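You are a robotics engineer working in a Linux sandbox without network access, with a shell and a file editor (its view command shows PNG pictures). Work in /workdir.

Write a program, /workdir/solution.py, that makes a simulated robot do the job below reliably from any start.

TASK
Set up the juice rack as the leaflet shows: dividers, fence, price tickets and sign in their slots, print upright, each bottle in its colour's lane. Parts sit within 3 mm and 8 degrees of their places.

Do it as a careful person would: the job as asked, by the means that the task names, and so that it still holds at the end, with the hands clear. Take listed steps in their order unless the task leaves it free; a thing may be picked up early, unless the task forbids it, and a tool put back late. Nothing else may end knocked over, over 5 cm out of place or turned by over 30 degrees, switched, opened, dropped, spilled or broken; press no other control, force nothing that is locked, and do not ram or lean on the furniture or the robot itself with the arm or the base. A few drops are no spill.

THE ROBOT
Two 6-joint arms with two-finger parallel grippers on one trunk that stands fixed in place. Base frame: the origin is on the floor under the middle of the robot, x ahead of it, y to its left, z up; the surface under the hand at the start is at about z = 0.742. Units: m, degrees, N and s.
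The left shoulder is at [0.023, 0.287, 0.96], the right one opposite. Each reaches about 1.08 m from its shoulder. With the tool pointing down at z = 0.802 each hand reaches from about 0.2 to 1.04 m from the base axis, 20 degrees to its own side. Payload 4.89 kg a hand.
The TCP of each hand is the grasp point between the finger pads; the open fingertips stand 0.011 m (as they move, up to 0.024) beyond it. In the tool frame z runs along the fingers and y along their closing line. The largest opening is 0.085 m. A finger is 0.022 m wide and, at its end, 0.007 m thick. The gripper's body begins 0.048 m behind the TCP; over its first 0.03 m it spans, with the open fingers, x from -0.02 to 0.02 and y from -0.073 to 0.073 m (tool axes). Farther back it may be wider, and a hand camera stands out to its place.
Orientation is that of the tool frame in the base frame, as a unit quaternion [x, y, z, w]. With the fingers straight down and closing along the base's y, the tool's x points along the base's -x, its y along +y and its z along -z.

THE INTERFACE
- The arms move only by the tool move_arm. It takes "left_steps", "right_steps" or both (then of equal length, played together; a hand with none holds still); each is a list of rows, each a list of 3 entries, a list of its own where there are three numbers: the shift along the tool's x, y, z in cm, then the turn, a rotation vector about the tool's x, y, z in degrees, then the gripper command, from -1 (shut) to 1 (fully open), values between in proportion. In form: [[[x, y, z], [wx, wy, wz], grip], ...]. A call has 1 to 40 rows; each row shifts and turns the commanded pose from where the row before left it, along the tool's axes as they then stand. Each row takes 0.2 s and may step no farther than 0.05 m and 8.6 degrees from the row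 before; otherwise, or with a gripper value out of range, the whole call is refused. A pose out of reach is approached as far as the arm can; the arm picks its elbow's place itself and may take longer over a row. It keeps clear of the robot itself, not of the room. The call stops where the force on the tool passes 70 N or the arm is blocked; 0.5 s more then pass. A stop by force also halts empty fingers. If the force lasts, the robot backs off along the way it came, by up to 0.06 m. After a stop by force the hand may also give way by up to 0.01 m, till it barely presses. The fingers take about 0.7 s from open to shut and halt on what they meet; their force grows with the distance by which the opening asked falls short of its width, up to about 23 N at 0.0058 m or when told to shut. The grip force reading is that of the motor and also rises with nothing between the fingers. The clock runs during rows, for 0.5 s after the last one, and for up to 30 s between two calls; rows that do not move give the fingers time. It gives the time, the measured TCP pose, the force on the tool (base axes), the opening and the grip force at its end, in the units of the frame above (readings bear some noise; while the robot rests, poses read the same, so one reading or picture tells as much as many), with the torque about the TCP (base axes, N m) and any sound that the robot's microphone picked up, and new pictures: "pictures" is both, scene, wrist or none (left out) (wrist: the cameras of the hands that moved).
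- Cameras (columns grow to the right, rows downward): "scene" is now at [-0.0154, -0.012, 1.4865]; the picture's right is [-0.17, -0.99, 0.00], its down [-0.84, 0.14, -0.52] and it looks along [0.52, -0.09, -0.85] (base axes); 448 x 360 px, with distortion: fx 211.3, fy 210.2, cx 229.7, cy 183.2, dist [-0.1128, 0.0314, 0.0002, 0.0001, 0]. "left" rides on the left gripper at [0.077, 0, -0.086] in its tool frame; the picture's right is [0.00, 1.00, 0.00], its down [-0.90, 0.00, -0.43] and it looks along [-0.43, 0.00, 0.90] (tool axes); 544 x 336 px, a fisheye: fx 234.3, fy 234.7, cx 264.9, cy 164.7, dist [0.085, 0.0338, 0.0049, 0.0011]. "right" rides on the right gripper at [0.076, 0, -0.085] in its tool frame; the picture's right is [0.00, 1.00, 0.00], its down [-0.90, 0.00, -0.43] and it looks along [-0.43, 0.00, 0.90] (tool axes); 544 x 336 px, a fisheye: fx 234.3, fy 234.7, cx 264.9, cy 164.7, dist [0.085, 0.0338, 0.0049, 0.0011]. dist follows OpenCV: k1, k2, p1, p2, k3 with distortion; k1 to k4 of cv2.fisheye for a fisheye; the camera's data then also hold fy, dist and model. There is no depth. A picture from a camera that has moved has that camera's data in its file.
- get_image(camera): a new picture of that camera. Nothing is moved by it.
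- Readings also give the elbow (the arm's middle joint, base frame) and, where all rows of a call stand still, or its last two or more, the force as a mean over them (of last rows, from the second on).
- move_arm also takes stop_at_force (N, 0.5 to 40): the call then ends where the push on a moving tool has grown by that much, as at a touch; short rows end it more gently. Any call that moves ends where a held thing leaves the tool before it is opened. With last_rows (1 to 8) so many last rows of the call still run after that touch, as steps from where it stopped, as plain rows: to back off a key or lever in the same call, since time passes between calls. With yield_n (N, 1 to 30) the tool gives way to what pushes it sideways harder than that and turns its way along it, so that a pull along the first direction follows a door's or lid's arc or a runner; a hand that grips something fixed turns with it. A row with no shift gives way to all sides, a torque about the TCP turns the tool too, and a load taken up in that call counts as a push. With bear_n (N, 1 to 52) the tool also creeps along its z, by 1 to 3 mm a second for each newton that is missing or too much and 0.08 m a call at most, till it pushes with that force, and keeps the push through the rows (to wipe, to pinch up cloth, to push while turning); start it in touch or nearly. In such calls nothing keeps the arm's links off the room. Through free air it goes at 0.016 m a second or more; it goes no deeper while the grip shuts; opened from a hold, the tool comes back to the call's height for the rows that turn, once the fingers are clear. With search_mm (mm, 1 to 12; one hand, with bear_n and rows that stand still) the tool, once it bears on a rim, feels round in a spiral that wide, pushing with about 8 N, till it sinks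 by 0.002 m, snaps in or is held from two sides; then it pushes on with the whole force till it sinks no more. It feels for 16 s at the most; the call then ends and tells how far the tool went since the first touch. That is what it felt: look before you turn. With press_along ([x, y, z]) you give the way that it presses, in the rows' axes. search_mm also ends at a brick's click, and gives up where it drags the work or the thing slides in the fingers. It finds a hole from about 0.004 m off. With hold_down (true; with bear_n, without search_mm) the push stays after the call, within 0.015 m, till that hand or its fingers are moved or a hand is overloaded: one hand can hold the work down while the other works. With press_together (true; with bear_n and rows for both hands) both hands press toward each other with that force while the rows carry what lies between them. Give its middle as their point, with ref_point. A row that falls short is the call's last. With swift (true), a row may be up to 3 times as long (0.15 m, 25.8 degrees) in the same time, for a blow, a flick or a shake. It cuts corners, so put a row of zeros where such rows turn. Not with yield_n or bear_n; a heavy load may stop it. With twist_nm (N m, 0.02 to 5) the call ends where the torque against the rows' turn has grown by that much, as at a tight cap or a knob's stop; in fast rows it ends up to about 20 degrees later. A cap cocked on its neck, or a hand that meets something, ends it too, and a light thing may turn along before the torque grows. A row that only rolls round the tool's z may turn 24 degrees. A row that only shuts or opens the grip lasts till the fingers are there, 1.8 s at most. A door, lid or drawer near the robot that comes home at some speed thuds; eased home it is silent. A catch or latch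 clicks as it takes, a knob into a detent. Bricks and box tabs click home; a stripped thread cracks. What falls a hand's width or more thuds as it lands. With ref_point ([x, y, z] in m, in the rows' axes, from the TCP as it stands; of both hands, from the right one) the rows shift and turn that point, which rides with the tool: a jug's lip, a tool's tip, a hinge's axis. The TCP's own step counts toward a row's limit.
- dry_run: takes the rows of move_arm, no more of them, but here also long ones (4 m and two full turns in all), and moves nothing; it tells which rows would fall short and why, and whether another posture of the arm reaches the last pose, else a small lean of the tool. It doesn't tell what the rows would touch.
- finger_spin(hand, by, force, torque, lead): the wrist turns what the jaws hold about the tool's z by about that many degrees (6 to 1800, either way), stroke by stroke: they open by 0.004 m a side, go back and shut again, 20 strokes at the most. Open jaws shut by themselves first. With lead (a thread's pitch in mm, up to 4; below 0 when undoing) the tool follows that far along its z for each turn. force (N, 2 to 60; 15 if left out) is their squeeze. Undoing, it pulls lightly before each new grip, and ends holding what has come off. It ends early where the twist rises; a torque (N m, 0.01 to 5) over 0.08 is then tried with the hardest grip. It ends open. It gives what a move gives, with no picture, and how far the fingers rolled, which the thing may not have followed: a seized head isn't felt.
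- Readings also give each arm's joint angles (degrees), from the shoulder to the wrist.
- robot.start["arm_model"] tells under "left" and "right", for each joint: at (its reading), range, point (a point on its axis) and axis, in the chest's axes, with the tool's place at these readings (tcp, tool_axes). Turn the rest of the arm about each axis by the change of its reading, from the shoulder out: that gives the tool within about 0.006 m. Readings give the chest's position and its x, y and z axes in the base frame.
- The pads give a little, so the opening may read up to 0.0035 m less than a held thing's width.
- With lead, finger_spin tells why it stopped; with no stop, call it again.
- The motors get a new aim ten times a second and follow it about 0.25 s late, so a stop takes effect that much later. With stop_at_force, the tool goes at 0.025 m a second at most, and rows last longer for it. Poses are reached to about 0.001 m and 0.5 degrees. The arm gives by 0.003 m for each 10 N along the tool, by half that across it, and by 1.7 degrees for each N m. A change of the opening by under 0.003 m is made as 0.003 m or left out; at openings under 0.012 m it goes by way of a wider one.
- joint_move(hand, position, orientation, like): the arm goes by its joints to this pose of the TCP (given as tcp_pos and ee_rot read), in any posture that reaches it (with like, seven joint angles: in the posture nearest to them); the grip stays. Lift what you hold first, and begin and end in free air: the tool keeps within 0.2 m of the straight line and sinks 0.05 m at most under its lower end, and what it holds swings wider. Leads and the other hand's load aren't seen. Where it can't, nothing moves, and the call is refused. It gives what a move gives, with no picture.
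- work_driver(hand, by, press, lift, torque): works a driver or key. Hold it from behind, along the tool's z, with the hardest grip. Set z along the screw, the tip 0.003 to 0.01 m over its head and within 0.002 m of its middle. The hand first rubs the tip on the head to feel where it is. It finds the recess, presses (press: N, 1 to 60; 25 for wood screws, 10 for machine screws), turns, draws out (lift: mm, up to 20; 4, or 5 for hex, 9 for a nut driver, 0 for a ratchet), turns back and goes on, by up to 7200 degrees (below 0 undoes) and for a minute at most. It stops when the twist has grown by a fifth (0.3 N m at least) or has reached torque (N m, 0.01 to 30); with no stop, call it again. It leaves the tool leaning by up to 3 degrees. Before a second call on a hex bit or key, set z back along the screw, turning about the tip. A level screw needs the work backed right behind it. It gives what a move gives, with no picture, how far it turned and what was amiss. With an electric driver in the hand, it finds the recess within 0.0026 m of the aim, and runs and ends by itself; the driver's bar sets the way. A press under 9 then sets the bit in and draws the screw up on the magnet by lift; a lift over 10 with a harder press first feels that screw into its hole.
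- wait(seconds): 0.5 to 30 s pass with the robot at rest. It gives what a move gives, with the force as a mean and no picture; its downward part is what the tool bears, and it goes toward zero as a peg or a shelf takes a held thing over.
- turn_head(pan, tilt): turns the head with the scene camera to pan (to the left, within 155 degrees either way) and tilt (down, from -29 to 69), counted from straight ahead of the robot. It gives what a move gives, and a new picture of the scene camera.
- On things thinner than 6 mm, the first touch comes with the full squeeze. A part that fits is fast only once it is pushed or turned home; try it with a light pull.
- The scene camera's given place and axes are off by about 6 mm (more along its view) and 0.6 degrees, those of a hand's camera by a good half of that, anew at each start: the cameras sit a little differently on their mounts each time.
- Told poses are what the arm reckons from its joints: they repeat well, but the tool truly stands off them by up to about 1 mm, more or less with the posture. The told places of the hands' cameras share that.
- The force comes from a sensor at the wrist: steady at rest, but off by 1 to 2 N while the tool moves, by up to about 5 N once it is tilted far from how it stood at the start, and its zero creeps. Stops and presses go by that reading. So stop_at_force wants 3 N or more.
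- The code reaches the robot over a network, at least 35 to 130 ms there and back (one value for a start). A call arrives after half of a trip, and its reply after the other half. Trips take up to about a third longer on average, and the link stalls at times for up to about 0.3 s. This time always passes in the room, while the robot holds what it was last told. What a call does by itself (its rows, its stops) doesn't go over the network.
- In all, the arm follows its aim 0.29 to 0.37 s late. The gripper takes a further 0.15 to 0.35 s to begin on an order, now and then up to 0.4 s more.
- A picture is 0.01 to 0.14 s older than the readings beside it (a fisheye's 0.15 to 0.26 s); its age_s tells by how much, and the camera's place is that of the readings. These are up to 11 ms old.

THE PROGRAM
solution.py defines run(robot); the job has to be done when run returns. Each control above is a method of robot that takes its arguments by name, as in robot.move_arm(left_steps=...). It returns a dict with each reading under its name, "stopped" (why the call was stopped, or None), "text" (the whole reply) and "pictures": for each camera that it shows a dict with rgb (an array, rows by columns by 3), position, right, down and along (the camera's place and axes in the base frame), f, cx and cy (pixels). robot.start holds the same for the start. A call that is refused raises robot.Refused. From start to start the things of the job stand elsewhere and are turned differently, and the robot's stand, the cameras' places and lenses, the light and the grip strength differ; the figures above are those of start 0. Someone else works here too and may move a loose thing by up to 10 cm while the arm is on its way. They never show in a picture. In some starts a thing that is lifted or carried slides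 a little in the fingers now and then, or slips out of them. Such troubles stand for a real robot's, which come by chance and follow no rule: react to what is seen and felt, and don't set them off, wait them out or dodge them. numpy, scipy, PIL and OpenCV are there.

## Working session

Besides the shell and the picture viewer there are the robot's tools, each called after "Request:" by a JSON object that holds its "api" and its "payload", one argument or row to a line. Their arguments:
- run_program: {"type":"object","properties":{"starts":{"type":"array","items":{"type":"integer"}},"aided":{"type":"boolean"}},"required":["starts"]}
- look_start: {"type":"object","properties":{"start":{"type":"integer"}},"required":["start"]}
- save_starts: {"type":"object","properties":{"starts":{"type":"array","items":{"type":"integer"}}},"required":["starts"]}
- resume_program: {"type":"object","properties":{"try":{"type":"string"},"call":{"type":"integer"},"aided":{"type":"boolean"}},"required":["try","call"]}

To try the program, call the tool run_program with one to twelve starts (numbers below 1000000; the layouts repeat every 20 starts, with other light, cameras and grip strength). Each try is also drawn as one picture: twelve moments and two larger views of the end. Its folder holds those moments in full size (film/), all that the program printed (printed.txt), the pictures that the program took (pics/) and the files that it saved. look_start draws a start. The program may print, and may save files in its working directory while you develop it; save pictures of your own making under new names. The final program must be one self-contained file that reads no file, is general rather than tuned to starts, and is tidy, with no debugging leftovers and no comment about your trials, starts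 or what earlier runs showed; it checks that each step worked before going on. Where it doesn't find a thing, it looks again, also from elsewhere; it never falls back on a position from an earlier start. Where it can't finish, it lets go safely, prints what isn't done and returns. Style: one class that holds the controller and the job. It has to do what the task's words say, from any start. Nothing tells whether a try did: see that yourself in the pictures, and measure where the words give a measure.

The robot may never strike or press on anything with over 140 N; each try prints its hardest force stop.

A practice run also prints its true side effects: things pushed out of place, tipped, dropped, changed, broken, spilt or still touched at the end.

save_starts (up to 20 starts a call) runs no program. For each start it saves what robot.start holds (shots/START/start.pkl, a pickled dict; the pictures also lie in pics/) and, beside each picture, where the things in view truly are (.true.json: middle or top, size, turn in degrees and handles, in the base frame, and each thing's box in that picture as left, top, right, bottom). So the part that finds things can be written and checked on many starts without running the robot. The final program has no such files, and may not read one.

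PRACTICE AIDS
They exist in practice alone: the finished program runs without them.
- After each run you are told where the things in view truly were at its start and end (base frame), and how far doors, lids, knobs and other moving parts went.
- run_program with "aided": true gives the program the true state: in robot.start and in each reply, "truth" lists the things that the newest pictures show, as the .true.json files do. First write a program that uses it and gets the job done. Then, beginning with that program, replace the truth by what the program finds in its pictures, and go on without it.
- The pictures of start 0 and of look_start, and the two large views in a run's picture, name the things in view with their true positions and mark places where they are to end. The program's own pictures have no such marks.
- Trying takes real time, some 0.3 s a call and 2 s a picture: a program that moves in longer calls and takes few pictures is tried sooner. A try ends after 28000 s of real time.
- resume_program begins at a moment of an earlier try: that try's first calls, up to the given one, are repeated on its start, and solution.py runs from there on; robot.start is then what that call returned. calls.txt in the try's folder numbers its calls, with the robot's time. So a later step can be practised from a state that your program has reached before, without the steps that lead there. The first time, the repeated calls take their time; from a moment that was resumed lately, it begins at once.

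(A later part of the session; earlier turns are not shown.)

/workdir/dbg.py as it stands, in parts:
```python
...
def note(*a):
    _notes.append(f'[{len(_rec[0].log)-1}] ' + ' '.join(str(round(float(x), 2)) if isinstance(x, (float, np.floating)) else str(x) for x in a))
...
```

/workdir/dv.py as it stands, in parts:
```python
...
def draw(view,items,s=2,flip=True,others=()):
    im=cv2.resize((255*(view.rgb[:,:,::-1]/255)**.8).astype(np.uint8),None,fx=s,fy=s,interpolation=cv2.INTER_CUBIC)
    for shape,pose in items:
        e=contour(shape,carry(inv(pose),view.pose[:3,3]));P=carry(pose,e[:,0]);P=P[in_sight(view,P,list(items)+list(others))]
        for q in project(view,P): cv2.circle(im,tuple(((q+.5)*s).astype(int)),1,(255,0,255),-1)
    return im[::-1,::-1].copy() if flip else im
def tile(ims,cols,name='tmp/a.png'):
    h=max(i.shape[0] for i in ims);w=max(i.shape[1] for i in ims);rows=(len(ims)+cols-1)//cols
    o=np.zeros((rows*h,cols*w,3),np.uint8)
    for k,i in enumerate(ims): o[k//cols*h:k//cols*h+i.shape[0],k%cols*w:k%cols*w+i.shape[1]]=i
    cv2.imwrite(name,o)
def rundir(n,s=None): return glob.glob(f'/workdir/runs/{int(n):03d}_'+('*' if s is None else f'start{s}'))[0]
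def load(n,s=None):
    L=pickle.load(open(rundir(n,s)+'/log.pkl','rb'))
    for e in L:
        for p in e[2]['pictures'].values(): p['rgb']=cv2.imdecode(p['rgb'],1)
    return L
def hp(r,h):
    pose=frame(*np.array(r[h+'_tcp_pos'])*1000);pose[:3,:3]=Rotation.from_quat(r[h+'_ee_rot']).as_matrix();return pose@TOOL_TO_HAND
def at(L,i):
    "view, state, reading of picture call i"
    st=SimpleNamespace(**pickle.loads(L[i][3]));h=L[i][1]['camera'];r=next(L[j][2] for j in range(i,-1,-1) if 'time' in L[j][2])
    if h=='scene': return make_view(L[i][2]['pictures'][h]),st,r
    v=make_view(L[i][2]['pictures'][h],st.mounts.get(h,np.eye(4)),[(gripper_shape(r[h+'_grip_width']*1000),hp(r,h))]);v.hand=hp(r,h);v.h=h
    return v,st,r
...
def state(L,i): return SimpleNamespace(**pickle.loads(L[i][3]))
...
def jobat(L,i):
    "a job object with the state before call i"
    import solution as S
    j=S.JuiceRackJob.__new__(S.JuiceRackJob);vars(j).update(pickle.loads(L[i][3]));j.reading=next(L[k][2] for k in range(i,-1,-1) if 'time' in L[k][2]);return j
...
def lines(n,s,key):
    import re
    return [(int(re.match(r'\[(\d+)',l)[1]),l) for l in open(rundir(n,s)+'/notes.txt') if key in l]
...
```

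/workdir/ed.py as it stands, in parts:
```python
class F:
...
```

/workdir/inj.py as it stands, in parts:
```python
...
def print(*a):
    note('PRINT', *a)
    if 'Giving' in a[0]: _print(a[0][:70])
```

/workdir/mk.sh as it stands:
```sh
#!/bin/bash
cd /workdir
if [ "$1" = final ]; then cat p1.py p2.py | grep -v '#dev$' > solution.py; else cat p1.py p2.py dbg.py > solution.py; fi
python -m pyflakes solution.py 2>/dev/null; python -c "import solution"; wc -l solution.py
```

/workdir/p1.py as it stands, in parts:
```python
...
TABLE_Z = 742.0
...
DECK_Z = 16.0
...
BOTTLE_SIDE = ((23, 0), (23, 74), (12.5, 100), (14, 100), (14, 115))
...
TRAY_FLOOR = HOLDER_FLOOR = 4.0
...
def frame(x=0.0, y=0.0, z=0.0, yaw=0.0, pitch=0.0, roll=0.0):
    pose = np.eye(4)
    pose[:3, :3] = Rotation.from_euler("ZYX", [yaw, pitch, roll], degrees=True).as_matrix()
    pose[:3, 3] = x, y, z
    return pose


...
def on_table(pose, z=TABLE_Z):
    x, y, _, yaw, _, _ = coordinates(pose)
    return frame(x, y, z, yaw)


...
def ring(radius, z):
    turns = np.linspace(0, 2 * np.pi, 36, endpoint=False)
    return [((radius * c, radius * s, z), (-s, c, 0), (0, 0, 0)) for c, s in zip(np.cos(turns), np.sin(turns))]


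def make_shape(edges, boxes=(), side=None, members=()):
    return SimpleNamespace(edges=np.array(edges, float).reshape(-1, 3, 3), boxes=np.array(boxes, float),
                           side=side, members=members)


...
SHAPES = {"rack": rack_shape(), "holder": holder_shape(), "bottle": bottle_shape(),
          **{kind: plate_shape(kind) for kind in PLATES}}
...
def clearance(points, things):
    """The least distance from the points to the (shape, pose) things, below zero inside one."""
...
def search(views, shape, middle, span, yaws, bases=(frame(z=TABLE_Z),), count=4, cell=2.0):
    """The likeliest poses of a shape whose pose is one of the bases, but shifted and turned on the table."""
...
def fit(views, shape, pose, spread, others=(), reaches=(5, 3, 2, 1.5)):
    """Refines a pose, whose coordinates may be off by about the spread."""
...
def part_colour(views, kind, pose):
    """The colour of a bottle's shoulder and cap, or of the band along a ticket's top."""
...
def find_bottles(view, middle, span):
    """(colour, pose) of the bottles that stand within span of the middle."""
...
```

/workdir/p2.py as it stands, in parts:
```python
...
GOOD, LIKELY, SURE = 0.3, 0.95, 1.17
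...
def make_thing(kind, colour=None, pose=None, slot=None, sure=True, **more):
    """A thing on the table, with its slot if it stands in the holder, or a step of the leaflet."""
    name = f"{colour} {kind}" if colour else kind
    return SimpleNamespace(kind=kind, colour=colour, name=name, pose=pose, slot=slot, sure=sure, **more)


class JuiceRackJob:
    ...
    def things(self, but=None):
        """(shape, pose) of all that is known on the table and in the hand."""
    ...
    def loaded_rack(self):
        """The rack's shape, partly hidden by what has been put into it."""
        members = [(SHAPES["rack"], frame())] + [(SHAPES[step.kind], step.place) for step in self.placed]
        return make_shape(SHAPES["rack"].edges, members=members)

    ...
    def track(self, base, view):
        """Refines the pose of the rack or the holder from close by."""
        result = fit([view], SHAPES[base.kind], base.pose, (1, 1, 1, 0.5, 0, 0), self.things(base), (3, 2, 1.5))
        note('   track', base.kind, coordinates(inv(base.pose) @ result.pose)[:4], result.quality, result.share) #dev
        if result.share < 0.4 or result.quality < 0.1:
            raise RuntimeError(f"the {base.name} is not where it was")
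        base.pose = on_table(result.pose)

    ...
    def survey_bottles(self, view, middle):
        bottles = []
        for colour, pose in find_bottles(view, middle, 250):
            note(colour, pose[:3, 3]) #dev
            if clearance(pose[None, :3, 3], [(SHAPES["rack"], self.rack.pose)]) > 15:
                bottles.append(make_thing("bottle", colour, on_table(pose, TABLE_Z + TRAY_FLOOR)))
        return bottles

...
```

View /workdir/tmp/a.png

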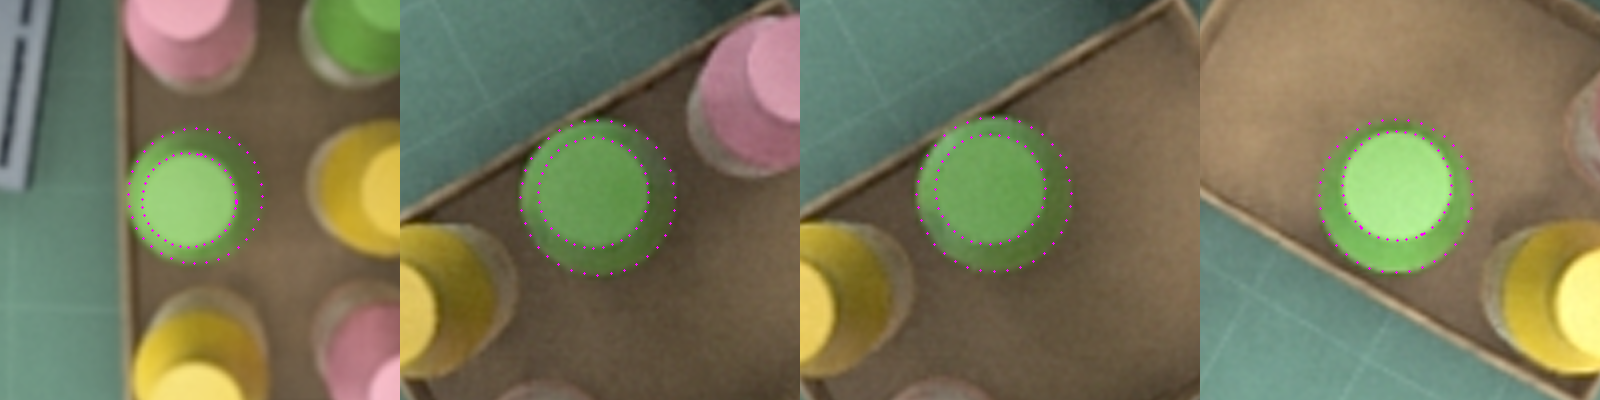

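```bash
cd /workdir && cat > t16.py <<'E'
import os;os.environ['OMP_NUM_THREADS']='1'
from dv import *
import p1,re
from multiprocessing import Pool
def fb(view, middle, span, tmpl, count):
    shape = SHAPES["bottle"]
    guesses = search([view], tmpl, middle, span, [0], [frame(z=TABLE_Z + TRAY_FLOOR)], count=count)
    fits = [fit([view], shape, guess, (4, 4, 2, 0, 0, 0), reaches=(3, 2, 1.5))
            for guess in guesses if part_colour([view], "bottle", guess)]
    bottles = []
    for result in sorted(fits, key=lambda result: -result.quality):
        if all(norm((result.pose - pose)[:2, 3]) > 44 for _, pose,_ in bottles):
            result = fit([view], shape, result.pose, (4, 4, 2, 0, 0, 0), [(shape, pose) for _, pose,_ in bottles], (2, 1.5))
            colour = part_colour([view], "bottle", result.pose)
            if colour and result.quality > 0.3:
                bottles.append((colour, result.pose,result.quality))
    return bottles,len(fits)
top=make_shape(ring(23,74)+ring(14,115))
def one(a):
    n,s=a;L=load(n,s);out=[]
    I=sorted({i for i,l in lines(n,s,'[') if re.match(r'\[\d+\] (green|pink|yellow) \[',l)})
    for i in I[:3]:
        P=[j for j in range(i+1) if L[j][0]=='get_image'];j=P[0] if i==I[0] else P[-2]
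        st=state(L,min(i+1,len(L)-1));v,_,r=at(L,j)
        if v.h!='right': continue
        v.pose=v.told@st.mounts['right'];o=f'{n} {s} {j}:'
        for t,c in ((SHAPES['bottle'],120),(top,120),(top,300)):
            t0=time.time();B,k=fb(v,st.mat+(0,-150,0),250,t,c)
            B=[b for b in B if clearance(b[1][None,:3,3],[(SHAPES['rack'],st.rack.pose)])>15]
            o+=f" {''.join(sorted(b[0][0] for b in B)):7s} {min([b[2] for b in B]+[1]):.2f} {k:3d} {time.time()-t0:.1f}|"
        out.append(o)
    return out
if __name__=='__main__':
    A=[(28,s) for s in range(60,70)]+[(26,s) for s in (40,42,43,44,46,47,48,49,50,51,53,57)]
    for o in Pool(2).map(one,A): print('\n'.join(o))
E
python t16.py
```

```text
28 60 3: gppyy   0.63   6 0.6| ggppyy  0.63   8 0.4| ggppyy  0.63   8 0.5|
28 60 130: gpy     0.47  11 0.7| gpy     0.47  11 0.4| gpy     0.47  13 0.5|
28 61 3: ggppyy  0.50  11 0.7| ggppyy  0.50  15 0.5| ggppyy  0.50  21 0.8|
28 61 103: gpyy    0.60   8 0.6| gpyy    0.58   9 0.4| gpyy    0.58  12 0.5|
28 62 3: ggppyy  0.62   7 0.6| ggppyy  0.62   7 0.4| ggppyy  0.62   7 0.5|
28 62 122: ppy     0.63   6 0.6| gppy    0.63   4 0.3| gppy    0.63   4 0.3|
28 62 143: py      0.69   3 0.5| gpy     0.68   5 0.3| gpy     0.68   6 0.5|
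28 63 3: ggppyy  0.41   9 0.7| ggppyy  0.44  10 0.5| ggppyy  0.44  10 0.6|
28 63 184: y       0.57  15 0.8| y       0.57  17 0.6| y       0.57  19 0.8|
28 63 209: p       0.46  15 0.8| p       0.46  17 0.6| p       0.46  27 1.0|
28 64 3: ggppyy  0.54   7 0.7| ggppyy  0.54  11 0.5| ggppyy  0.54  12 0.7|
28 65 3: ggppyy  0.60  14 0.9| ggppyy  0.60  11 0.6| ggppyy  0.60  17 0.8|
28 66 3: ggppyy  0.59   8 0.6| ggppyy  0.59   9 0.5| ggppyy  0.59  10 0.6|
28 67 3: ggppyy  0.57   9 0.7| ggppyy  0.57  11 0.5| ggppyy  0.57  12 0.6|
28 68 3: ggppyy  0.55  10 0.8| ggppyy  0.55  17 0.8| ggppyy  0.55  22 0.9|
28 69 3: ggppyy  0.48   7 0.6| ggppyy  0.48  10 0.5| ggppyy  0.48  11 0.5|
26 40 3: ggppyy  0.60   8 0.7| ggppyy  0.60  14 0.6| ggppyy  0.60  17 0.8|
26 40 227: py      0.72  12 0.7| py      0.72  12 0.5| py      0.72  14 0.6|
26 42 3: ggppyy  0.62   9 0.5| ggppyy  0.62  13 0.4| ggppyy  0.62  16 0.6|
26 42 134: ppy     0.63   7 0.4| gppy    0.63   9 0.3| gppy    0.63  11 0.4|
26 42 138: p       0.44   5 0.3| p       0.42   7 0.2| p       0.42   7 0.2|
26 43 3: ggppyy  0.54  13 0.6| ggppyy  0.54  17 0.5| ggppyy  0.54  27 0.7|
26 44 3: ggppyy  0.58   8 0.5| ggppyy  0.58  10 0.3| ggppyy  0.58  12 0.4|
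26 46 3: ggppyy  0.52   6 0.5| ggppyy  0.51  11 0.4| ggppyy  0.51  13 0.5|
26 47 3: ggppyy  0.59   7 0.6| ggppyy  0.59  12 0.4| ggppyy  0.59  12 0.4|
26 48 3: ggppyy  0.57   8 0.4| ggppyy  0.57  11 0.4| ggppyy  0.57  11 0.5|
26 49 3: ggppyy  0.61  11 0.6| ggppyy  0.61  16 0.5| ggppyy  0.61  19 0.8|
26 49 212: gppyy   0.61   9 0.7| gppyy   0.61  12 0.5| gppyy   0.61  23 1.0|
26 50 3: ggppyy  0.64   7 0.4| ggppyy  0.64  10 0.4| ggppyy  0.64  10 0.4|
26 51 3: ggppyy  0.60   8 0.5| ggppyy  0.60  10 0.5| ggppyy  0.60  10 0.6|
26 53 3: ggppyy  0.60   8 0.6| ggppyy  0.60  10 0.5| ggppyy  0.60  10 0.5|
26 53 100: py      0.55   9 0.6| py      0.55  11 0.5| py      0.55  13 0.6|
26 53 151: gpy     0.53   5 0.5| gpy     0.49   6 0.3| gpy     0.49   6 0.3|
26 57 3: ggppyy  0.52  11 0.8| ggppyy  0.52  13 0.5| ggppyy  0.52  18 0.7|
```

```bash
cd /workdir && python - <<'E'
from dv import *
ims=[]
for s,j in ((42,138),(53,100)):
    L=load(26,s);v,st,r=at(L,j);ims.append(draw(v,[],1.4))
    print([l.strip() for i,l in lines(26,s,'[') if j-3<=i<=j+3])
tile(ims,2)
E
```

```text
['[136] survey rack [538.27 -25.08 740.79 100.2    0.     0.  ] 0.8 0.84', '[136] pink [ 475.45 -184.45  747.38]', '[136] pink [ 351.07 -250.34  747.78]', '[138]    track rack [ 0.36 -0.32  0.02 -0.07] 0.54 0.65', '[138]    check [-0.4   0.41  0.01  0.    0.    0.  ] 0.76 0.62 True None TRUE [-0.4 -0.2 -0.5] 0 [0.758, 0.873]', '[138] PRINT yellow bottle: no yellow bottle is in sight', '[140] survey rack [538.41 -24.9  741.18 100.18   0.     0.  ] 0.71 0.82', '[140] green [ 413.02 -184.86  744.99]', '[140] pink [ 475.14 -184.37  747.78]', '[140] pink [ 351.01 -250.55  747.24]']
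['[100]    track rack [ 0.14 -0.34  0.03 -0.13] 0.81 0.82', '[100]    check [ 1.42  1.52 -0.01  0.    0.    0.  ] 0.82 0.75 False green TRUE [ 1.7  1.3 -0.5] 0 [0.758, 0.873]', '[100] PRINT green bottle: it is not seen sitting in its place', '[102] survey rack [ 463.45  -53.22  742.28 -172.33    0.      0.  ] 0.79 0.86', '[102] yellow [ 355.97 -197.24  745.42]', '[102] pink [ 481.9  -197.05  746.22]', '[102] yellow [ 419.19 -263.01  745.47]', '[102] green [ 481.93 -262.39  746.96]', '[102] pink [ 356.91 -262.58  746.68]', '[102] green [409.52 -97.   749.16]']
```

View /workdir/tmp/a.png

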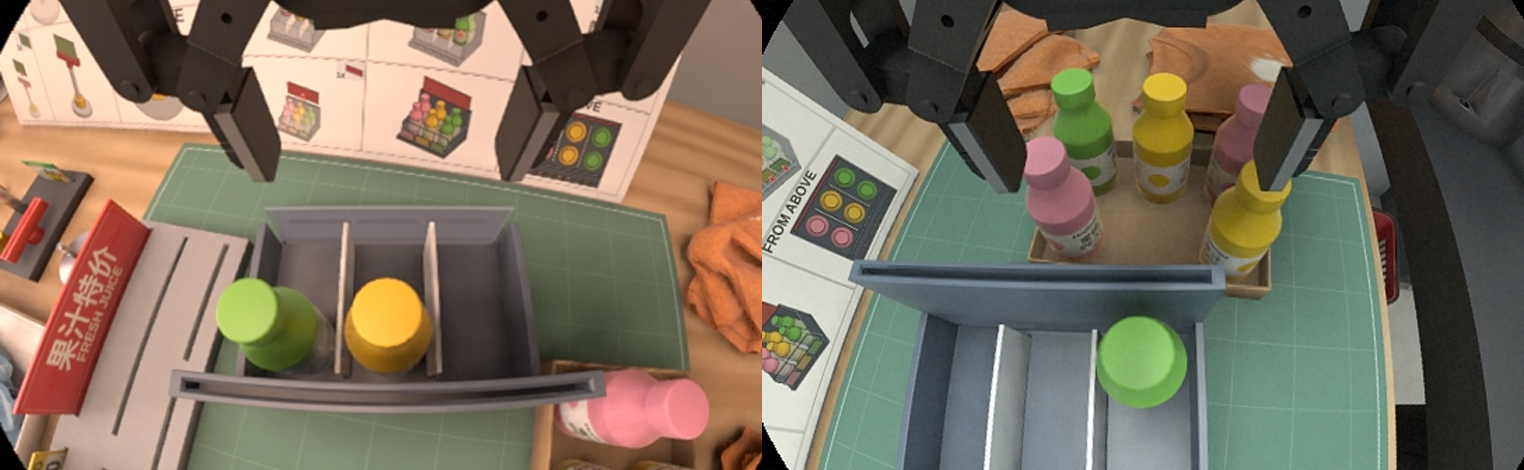

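```bash
cd /workdir && cat ed.py && python - <<'E'
from ed import F
with F('p1.py') as r:
    r('''    shape = SHAPES["bottle"]
    guesses = search([view], shape, middle, span, [0], [frame(z=TABLE_Z + TRAY_FLOOR)], count=120)
''','''    shape, from_above = SHAPES["bottle"], make_shape(ring(*BOTTLE_SIDE[1]) + ring(*BOTTLE_SIDE[-1]))
    guesses = search([view], from_above, middle, span, [0], [frame(z=TABLE_Z + TRAY_FLOOR)], count=200)
''')
with F('p2.py') as r:
    r('''    def track(self, base, view):
        """Refines the pose of the rack or the holder from close by."""
        result = fit([view], SHAPES[base.kind], base.pose, (1, 1, 1, 0.5, 0, 0), self.things(base), (3, 2, 1.5))
''','''    def track(self, base, view, blockers=()):
        """Refines the pose of the rack or the holder from close by."""
        others = [*self.things(base), *blockers]
        result = fit([view], SHAPES[base.kind], base.pose, (1, 1, 1, 0.5, 0, 0), others, (3, 2, 1.5))
''')
    r('''        self.track(self.rack, views[0])
''','''        self.track(self.rack, views[0], [(SHAPES[step.kind], place)])
''')
E
./mk.sh; cat drops.py; python - <<'E'
from dv import *
for n,S in ((28,range(60,70)),(17,(21,22,30,32,35,36,38,39))):
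  for s in S:
    L=pickle.load(open(rundir(n,s)+'/log.pkl','rb'))
    for i,l in lines(n,s,'left the fingers'):
        st=state(L,i);h=st.hand
        g=max(j for j in range(i) if L[j][0]=='move_arm' and not state(L,j).held)
        d=(hp(L[i][2],h)-hp(L[g][2],h))[:3,3]
        print(n,s,i,i-g,st.held.kind,'t',round(L[i][2]['time']-L[g][2]['time'],1),d.round(),len(L[i][1][h+'_steps']),(L[i][2]['stopped'] or '')[:20])
E
```

```text
class F:
    def __init__(s,n): s.n='/workdir/'+n;s.s=open(s.n).read()
    def __enter__(s): return s
    def __call__(s,a,b):
        assert s.s.count(a)==1,(s.s.count(a),a)
        s.s=s.s.replace(a,b)
    def between(s,a,b,new):
        assert s.s.count(a)==1,(s.s.count(a),a)
        i=s.s.index(a);j=s.s.index(b,i+1) if b else len(s.s);s.s=s.s[:i]+new+s.s[j:]
    def __exit__(s,t,*a):
        if t is None: open(s.n,'w').write(s.s)
1234 solution.py
"usage: drops.py run...: the slip-outs"
from dv import *
for n in sys.argv[1:]:
  for d in sorted(glob.glob(f'/workdir/runs/{int(n):03d}_*')):
    L=pickle.load(open(d+'/log.pkl','rb'));t0=0
    for i in range(1,len(L)-1):
        a,b=state(L,i),state(L,i+1)
        if b.held and not a.held: t0=L[i][2]['time'];i0=i;H0=hp(L[i][2],b.hand)
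        if a.held and not b.held and 'time' in L[i][2] and L[i][2][a.hand+'_grip_width']<0.3e-3*GRIP_WIDTHS[a.held.kind]:
            r=L[i][2];T=[t for t in r.get('truth',[]) if a.held.kind in t['name'] and (a.held.colour or '') in t['name'] and 'holder' not in t['name'] and 'tray' not in t['name']]
            t=min(T,key=lambda t:norm(np.array(t['centre'][:2])*1000-hp(r,a.hand)[:2,3])) if T else {}
            print(d.split('/')[-1],i,a.held.name,'calls',i-i0,'dt',round(r['time']-t0,1),'moved',(hp(r,a.hand)-H0)[:3,3].round(),'pitch',coordinates(H0)[4].round(),(r['stopped'] or '')[11:18],'of',len(L[i][1][a.hand+'_steps']),'->',(np.array(t.get('centre',(0,0,0)))*1000-a.held.pose[:3,3]).round(),t.get('tilt'))
28 61 106 1 bottle t 1.5 [ 0. -0. 16.] 4 stopped in row 4 (ri
28 62 119 2 bottle t 2.3 [-0.  0. 21.] 14 stopped in row 1 (ri
28 63 53 4 divider t 10.8 [  30. -183.   39.] 27 stopped in row 23 (l
28 63 91 2 fence t 3.0 [ -1.  -1. 103.] 19 stopped in row 5 (le
28 63 188 2 bottle t 3.1 [ -0.   0. 109.] 16 stopped in row 5 (ri
28 63 213 2 bottle t 2.9 [-0. -0. 98.] 15 stopped in row 4 (ri
28 63 258 2 ticket t 3.1 [ -0.  -0. 112.] 24 stopped in row 5 (le
28 64 70 2 fence t 2.9 [ -0.   1. 108.] 15 stopped in row 5 (le
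28 67 61 2 divider t 4.6 [  31. -104.  151.] 14 stopped in row 14 (l
28 69 218 1 ticket t 1.5 [-0.  0. 16.] 4 
17 32 42 4 divider t 10.2 [  62. -150.   63.] 27 stopped in row 19 (l
17 38 23 4 divider t 9.0 [-159. -140.   91.] 27 stopped in row 13 (l
```

```bash
cd /workdir && python - <<'E'
from ed import F
with F('p1.py') as r:
    r('''    guesses = search([view], from_above, middle, span, [0], [frame(z=TABLE_Z + TRAY_FLOOR)], count=200)
''','''    floors = [frame(z=TABLE_Z + floor) for floor in (TRAY_FLOOR, DECK_Z)]
    guesses = search([view], from_above, middle, span, [0], floors, count=200)
''')
with F('p2.py') as r:
    r('''        bottles = []
        for colour, pose in find_bottles(view, middle, 250):
            note(colour, pose[:3, 3]) #dev
            if clearance(pose[None, :3, 3], [(SHAPES["rack"], self.rack.pose)]) > 15:
                bottles.append(make_thing("bottle", colour, on_table(pose, TABLE_Z + TRAY_FLOOR)))
        return bottles
''','''        """The standing bottles that are not yet placed, with any that are astray in the rack in front."""
        taken = [self.rack.pose @ step.place for step in self.placed if step.kind == "bottle"]
        bottles = []
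        for colour, pose in find_bottles(view, middle, 250):
            note(colour, pose[:3, 3]) #dev
            if clearance(pose[None, :3, 3], [(SHAPES["rack"], self.rack.pose)]) > 15:
                bottles.append(make_thing("bottle", colour, on_table(pose, TABLE_Z + TRAY_FLOOR)))
            elif all(norm((pose - place)[:2, 3]) > 35 for place in taken):
                bottles.insert(0, make_thing("bottle", colour, on_table(pose, TABLE_Z + DECK_Z)))
        return bottles
''')
E
./mk.sh; cat > t17.py <<'E'
import os;os.environ['OMP_NUM_THREADS']='1'
from dv import *
import re,solution as S
S.note=lambda *a:None
from multiprocessing import Pool
def one(a):
    n,s=a;L=load(n,s);out=[]
    I=sorted({i for i,l in lines(n,s,'[') if re.match(r'\[\d+\] (green|pink|yellow) \[',l)})
    R=[i for i,l in lines(n,s,'survey rack')]
    for i in I[1:6]:
        j=i
        while j-2 in R: j-=2
        job=jobat(L,j);v,_,r=at(L,j);t0=time.time()
        B=job.survey_bottles(v,job.mat+(0,-150,0))
        out.append(f"{n} {s} {j} left {9-len(job.placed)}: {[(b.colour[0],int(b.pose[2,3])) for b in B]} {time.time()-t0:.1f}")
    return out
if __name__=='__main__':
    A=[(28,s) for s in range(60,70)]+[(26,s) for s in (40,42,43,44,46,47,48,49,50,51,53,57)]
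    for o in Pool(2).map(one,A):
        if o: print('\n'.join(o))
E
python t17.py
```

```text
1239 solution.py
28 60 130 left 3: [('y', 746), ('p', 746), ('g', 746)] 1.1
28 61 110 left 5: [('y', 746), ('p', 746), ('y', 746), ('p', 746), ('g', 746)] 1.3
28 62 122 left 4: [('y', 746), ('p', 746), ('g', 746), ('p', 746)] 0.8
28 62 143 left 3: [('y', 746), ('p', 746), ('g', 746)] 0.9
28 62 143 left 3: [('y', 746), ('p', 746), ('g', 746)] 0.9
28 63 190 left 2: [('y', 746), ('p', 746)] 1.8
28 63 215 left 1: [('p', 746)] 1.8
26 40 233 left 2: [('p', 746), ('y', 746)] 1.5
26 42 134 left 5: [('y', 746), ('p', 746), ('p', 746), ('g', 746)] 1.0
26 42 140 left 5: [('y', 758), ('g', 746), ('p', 746), ('y', 746), ('p', 746)] 1.1
26 42 144 left 5: [('p', 746), ('g', 746), ('y', 746), ('p', 746)] 0.8
26 42 150 left 5: [('y', 746), ('p', 746), ('p', 746), ('g', 746)] 1.1
26 42 156 left 5: [('y', 746), ('p', 746), ('g', 746), ('p', 746)] 0.9
26 49 212 left 6: [('g', 758), ('g', 746), ('p', 746), ('y', 746), ('p', 746), ('y', 746)] 1.5
26 53 102 left 6: [('g', 758), ('y', 746), ('p', 746), ('y', 746), ('g', 746), ('p', 746)] 1.2
26 53 158 left 3: [('y', 746), ('p', 746), ('g', 746)] 1.5
```

```bash
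cd /workdir && ./mk.sh && ls runs | tail -4 && diff tmp/p2_v28.py p2.py; diff tmp/p1_v28.py p1.py
```

```text
1239 solution.py
028_start66
028_start67
028_start68
028_start69
190c190
<     def track(self, base, view):
---
>     def track(self, base, view, blockers=()):
192c192,193
<         result = fit([view], SHAPES[base.kind], base.pose, (1, 1, 1, 0.5, 0, 0), self.things(base), (3, 2, 1.5))
---
>         others = [*self.things(base), *blockers]
>         result = fit([view], SHAPES[base.kind], base.pose, (1, 1, 1, 0.5, 0, 0), others, (3, 2, 1.5))
210a212,213
>         """The standing bottles that are not yet placed, with any that are astray in the rack in front."""
>         taken = [self.rack.pose @ step.place for step in self.placed if step.kind == "bottle"]
215a219,220
>             elif all(norm((pose - place)[:2, 3]) > 35 for place in taken):
>                 bottles.insert(0, make_thing("bottle", colour, on_table(pose, TABLE_Z + DECK_Z)))
244c249
<         self.track(self.rack, views[0])
---
>         self.track(self.rack, views[0], [(SHAPES[step.kind], place)])
472,473c472,474
<     shape = SHAPES["bottle"]
<     guesses = search([view], shape, middle, span, [0], [frame(z=TABLE_Z + TRAY_FLOOR)], count=120)
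---
>     shape, from_above = SHAPES["bottle"], make_shape(ring(*BOTTLE_SIDE[1]) + ring(*BOTTLE_SIDE[-1]))
>     floors = [frame(z=TABLE_Z + floor) for floor in (TRAY_FLOOR, DECK_Z)]
>     guesses = search([view], from_above, middle, span, [0], floors, count=200)
```

```bash
cd /workdir && python - <<'E'
from ed import F
with F('p2.py') as r:
    r('''        if step.kind == "bottle":
            result = max((fit(views, SHAPES["bottle"], place @ frame(x, y), (3, 3, 0.1, 0, 0, 0), self.things())
''','''        if step.kind == "bottle":
            rack = [(self.loaded_rack(), self.rack.pose)]
            result = max((fit(views, SHAPES["bottle"], place @ frame(x, y), (3, 3, 0.1, 0, 0, 0), rack)
''')
    r('''        part = make_thing(step.kind, step.colour, result.pose, sure=result.merit > SURE)
        return''','''        part = make_thing(step.kind, step.colour, result.pose, sure=result.merit > SURE)
        self.stock = [other for other in self.stock if norm((other.pose - part.pose)[:3, 3]) > 20]
        return''')
E
./mk.sh
```

```text
1241 solution.py
```

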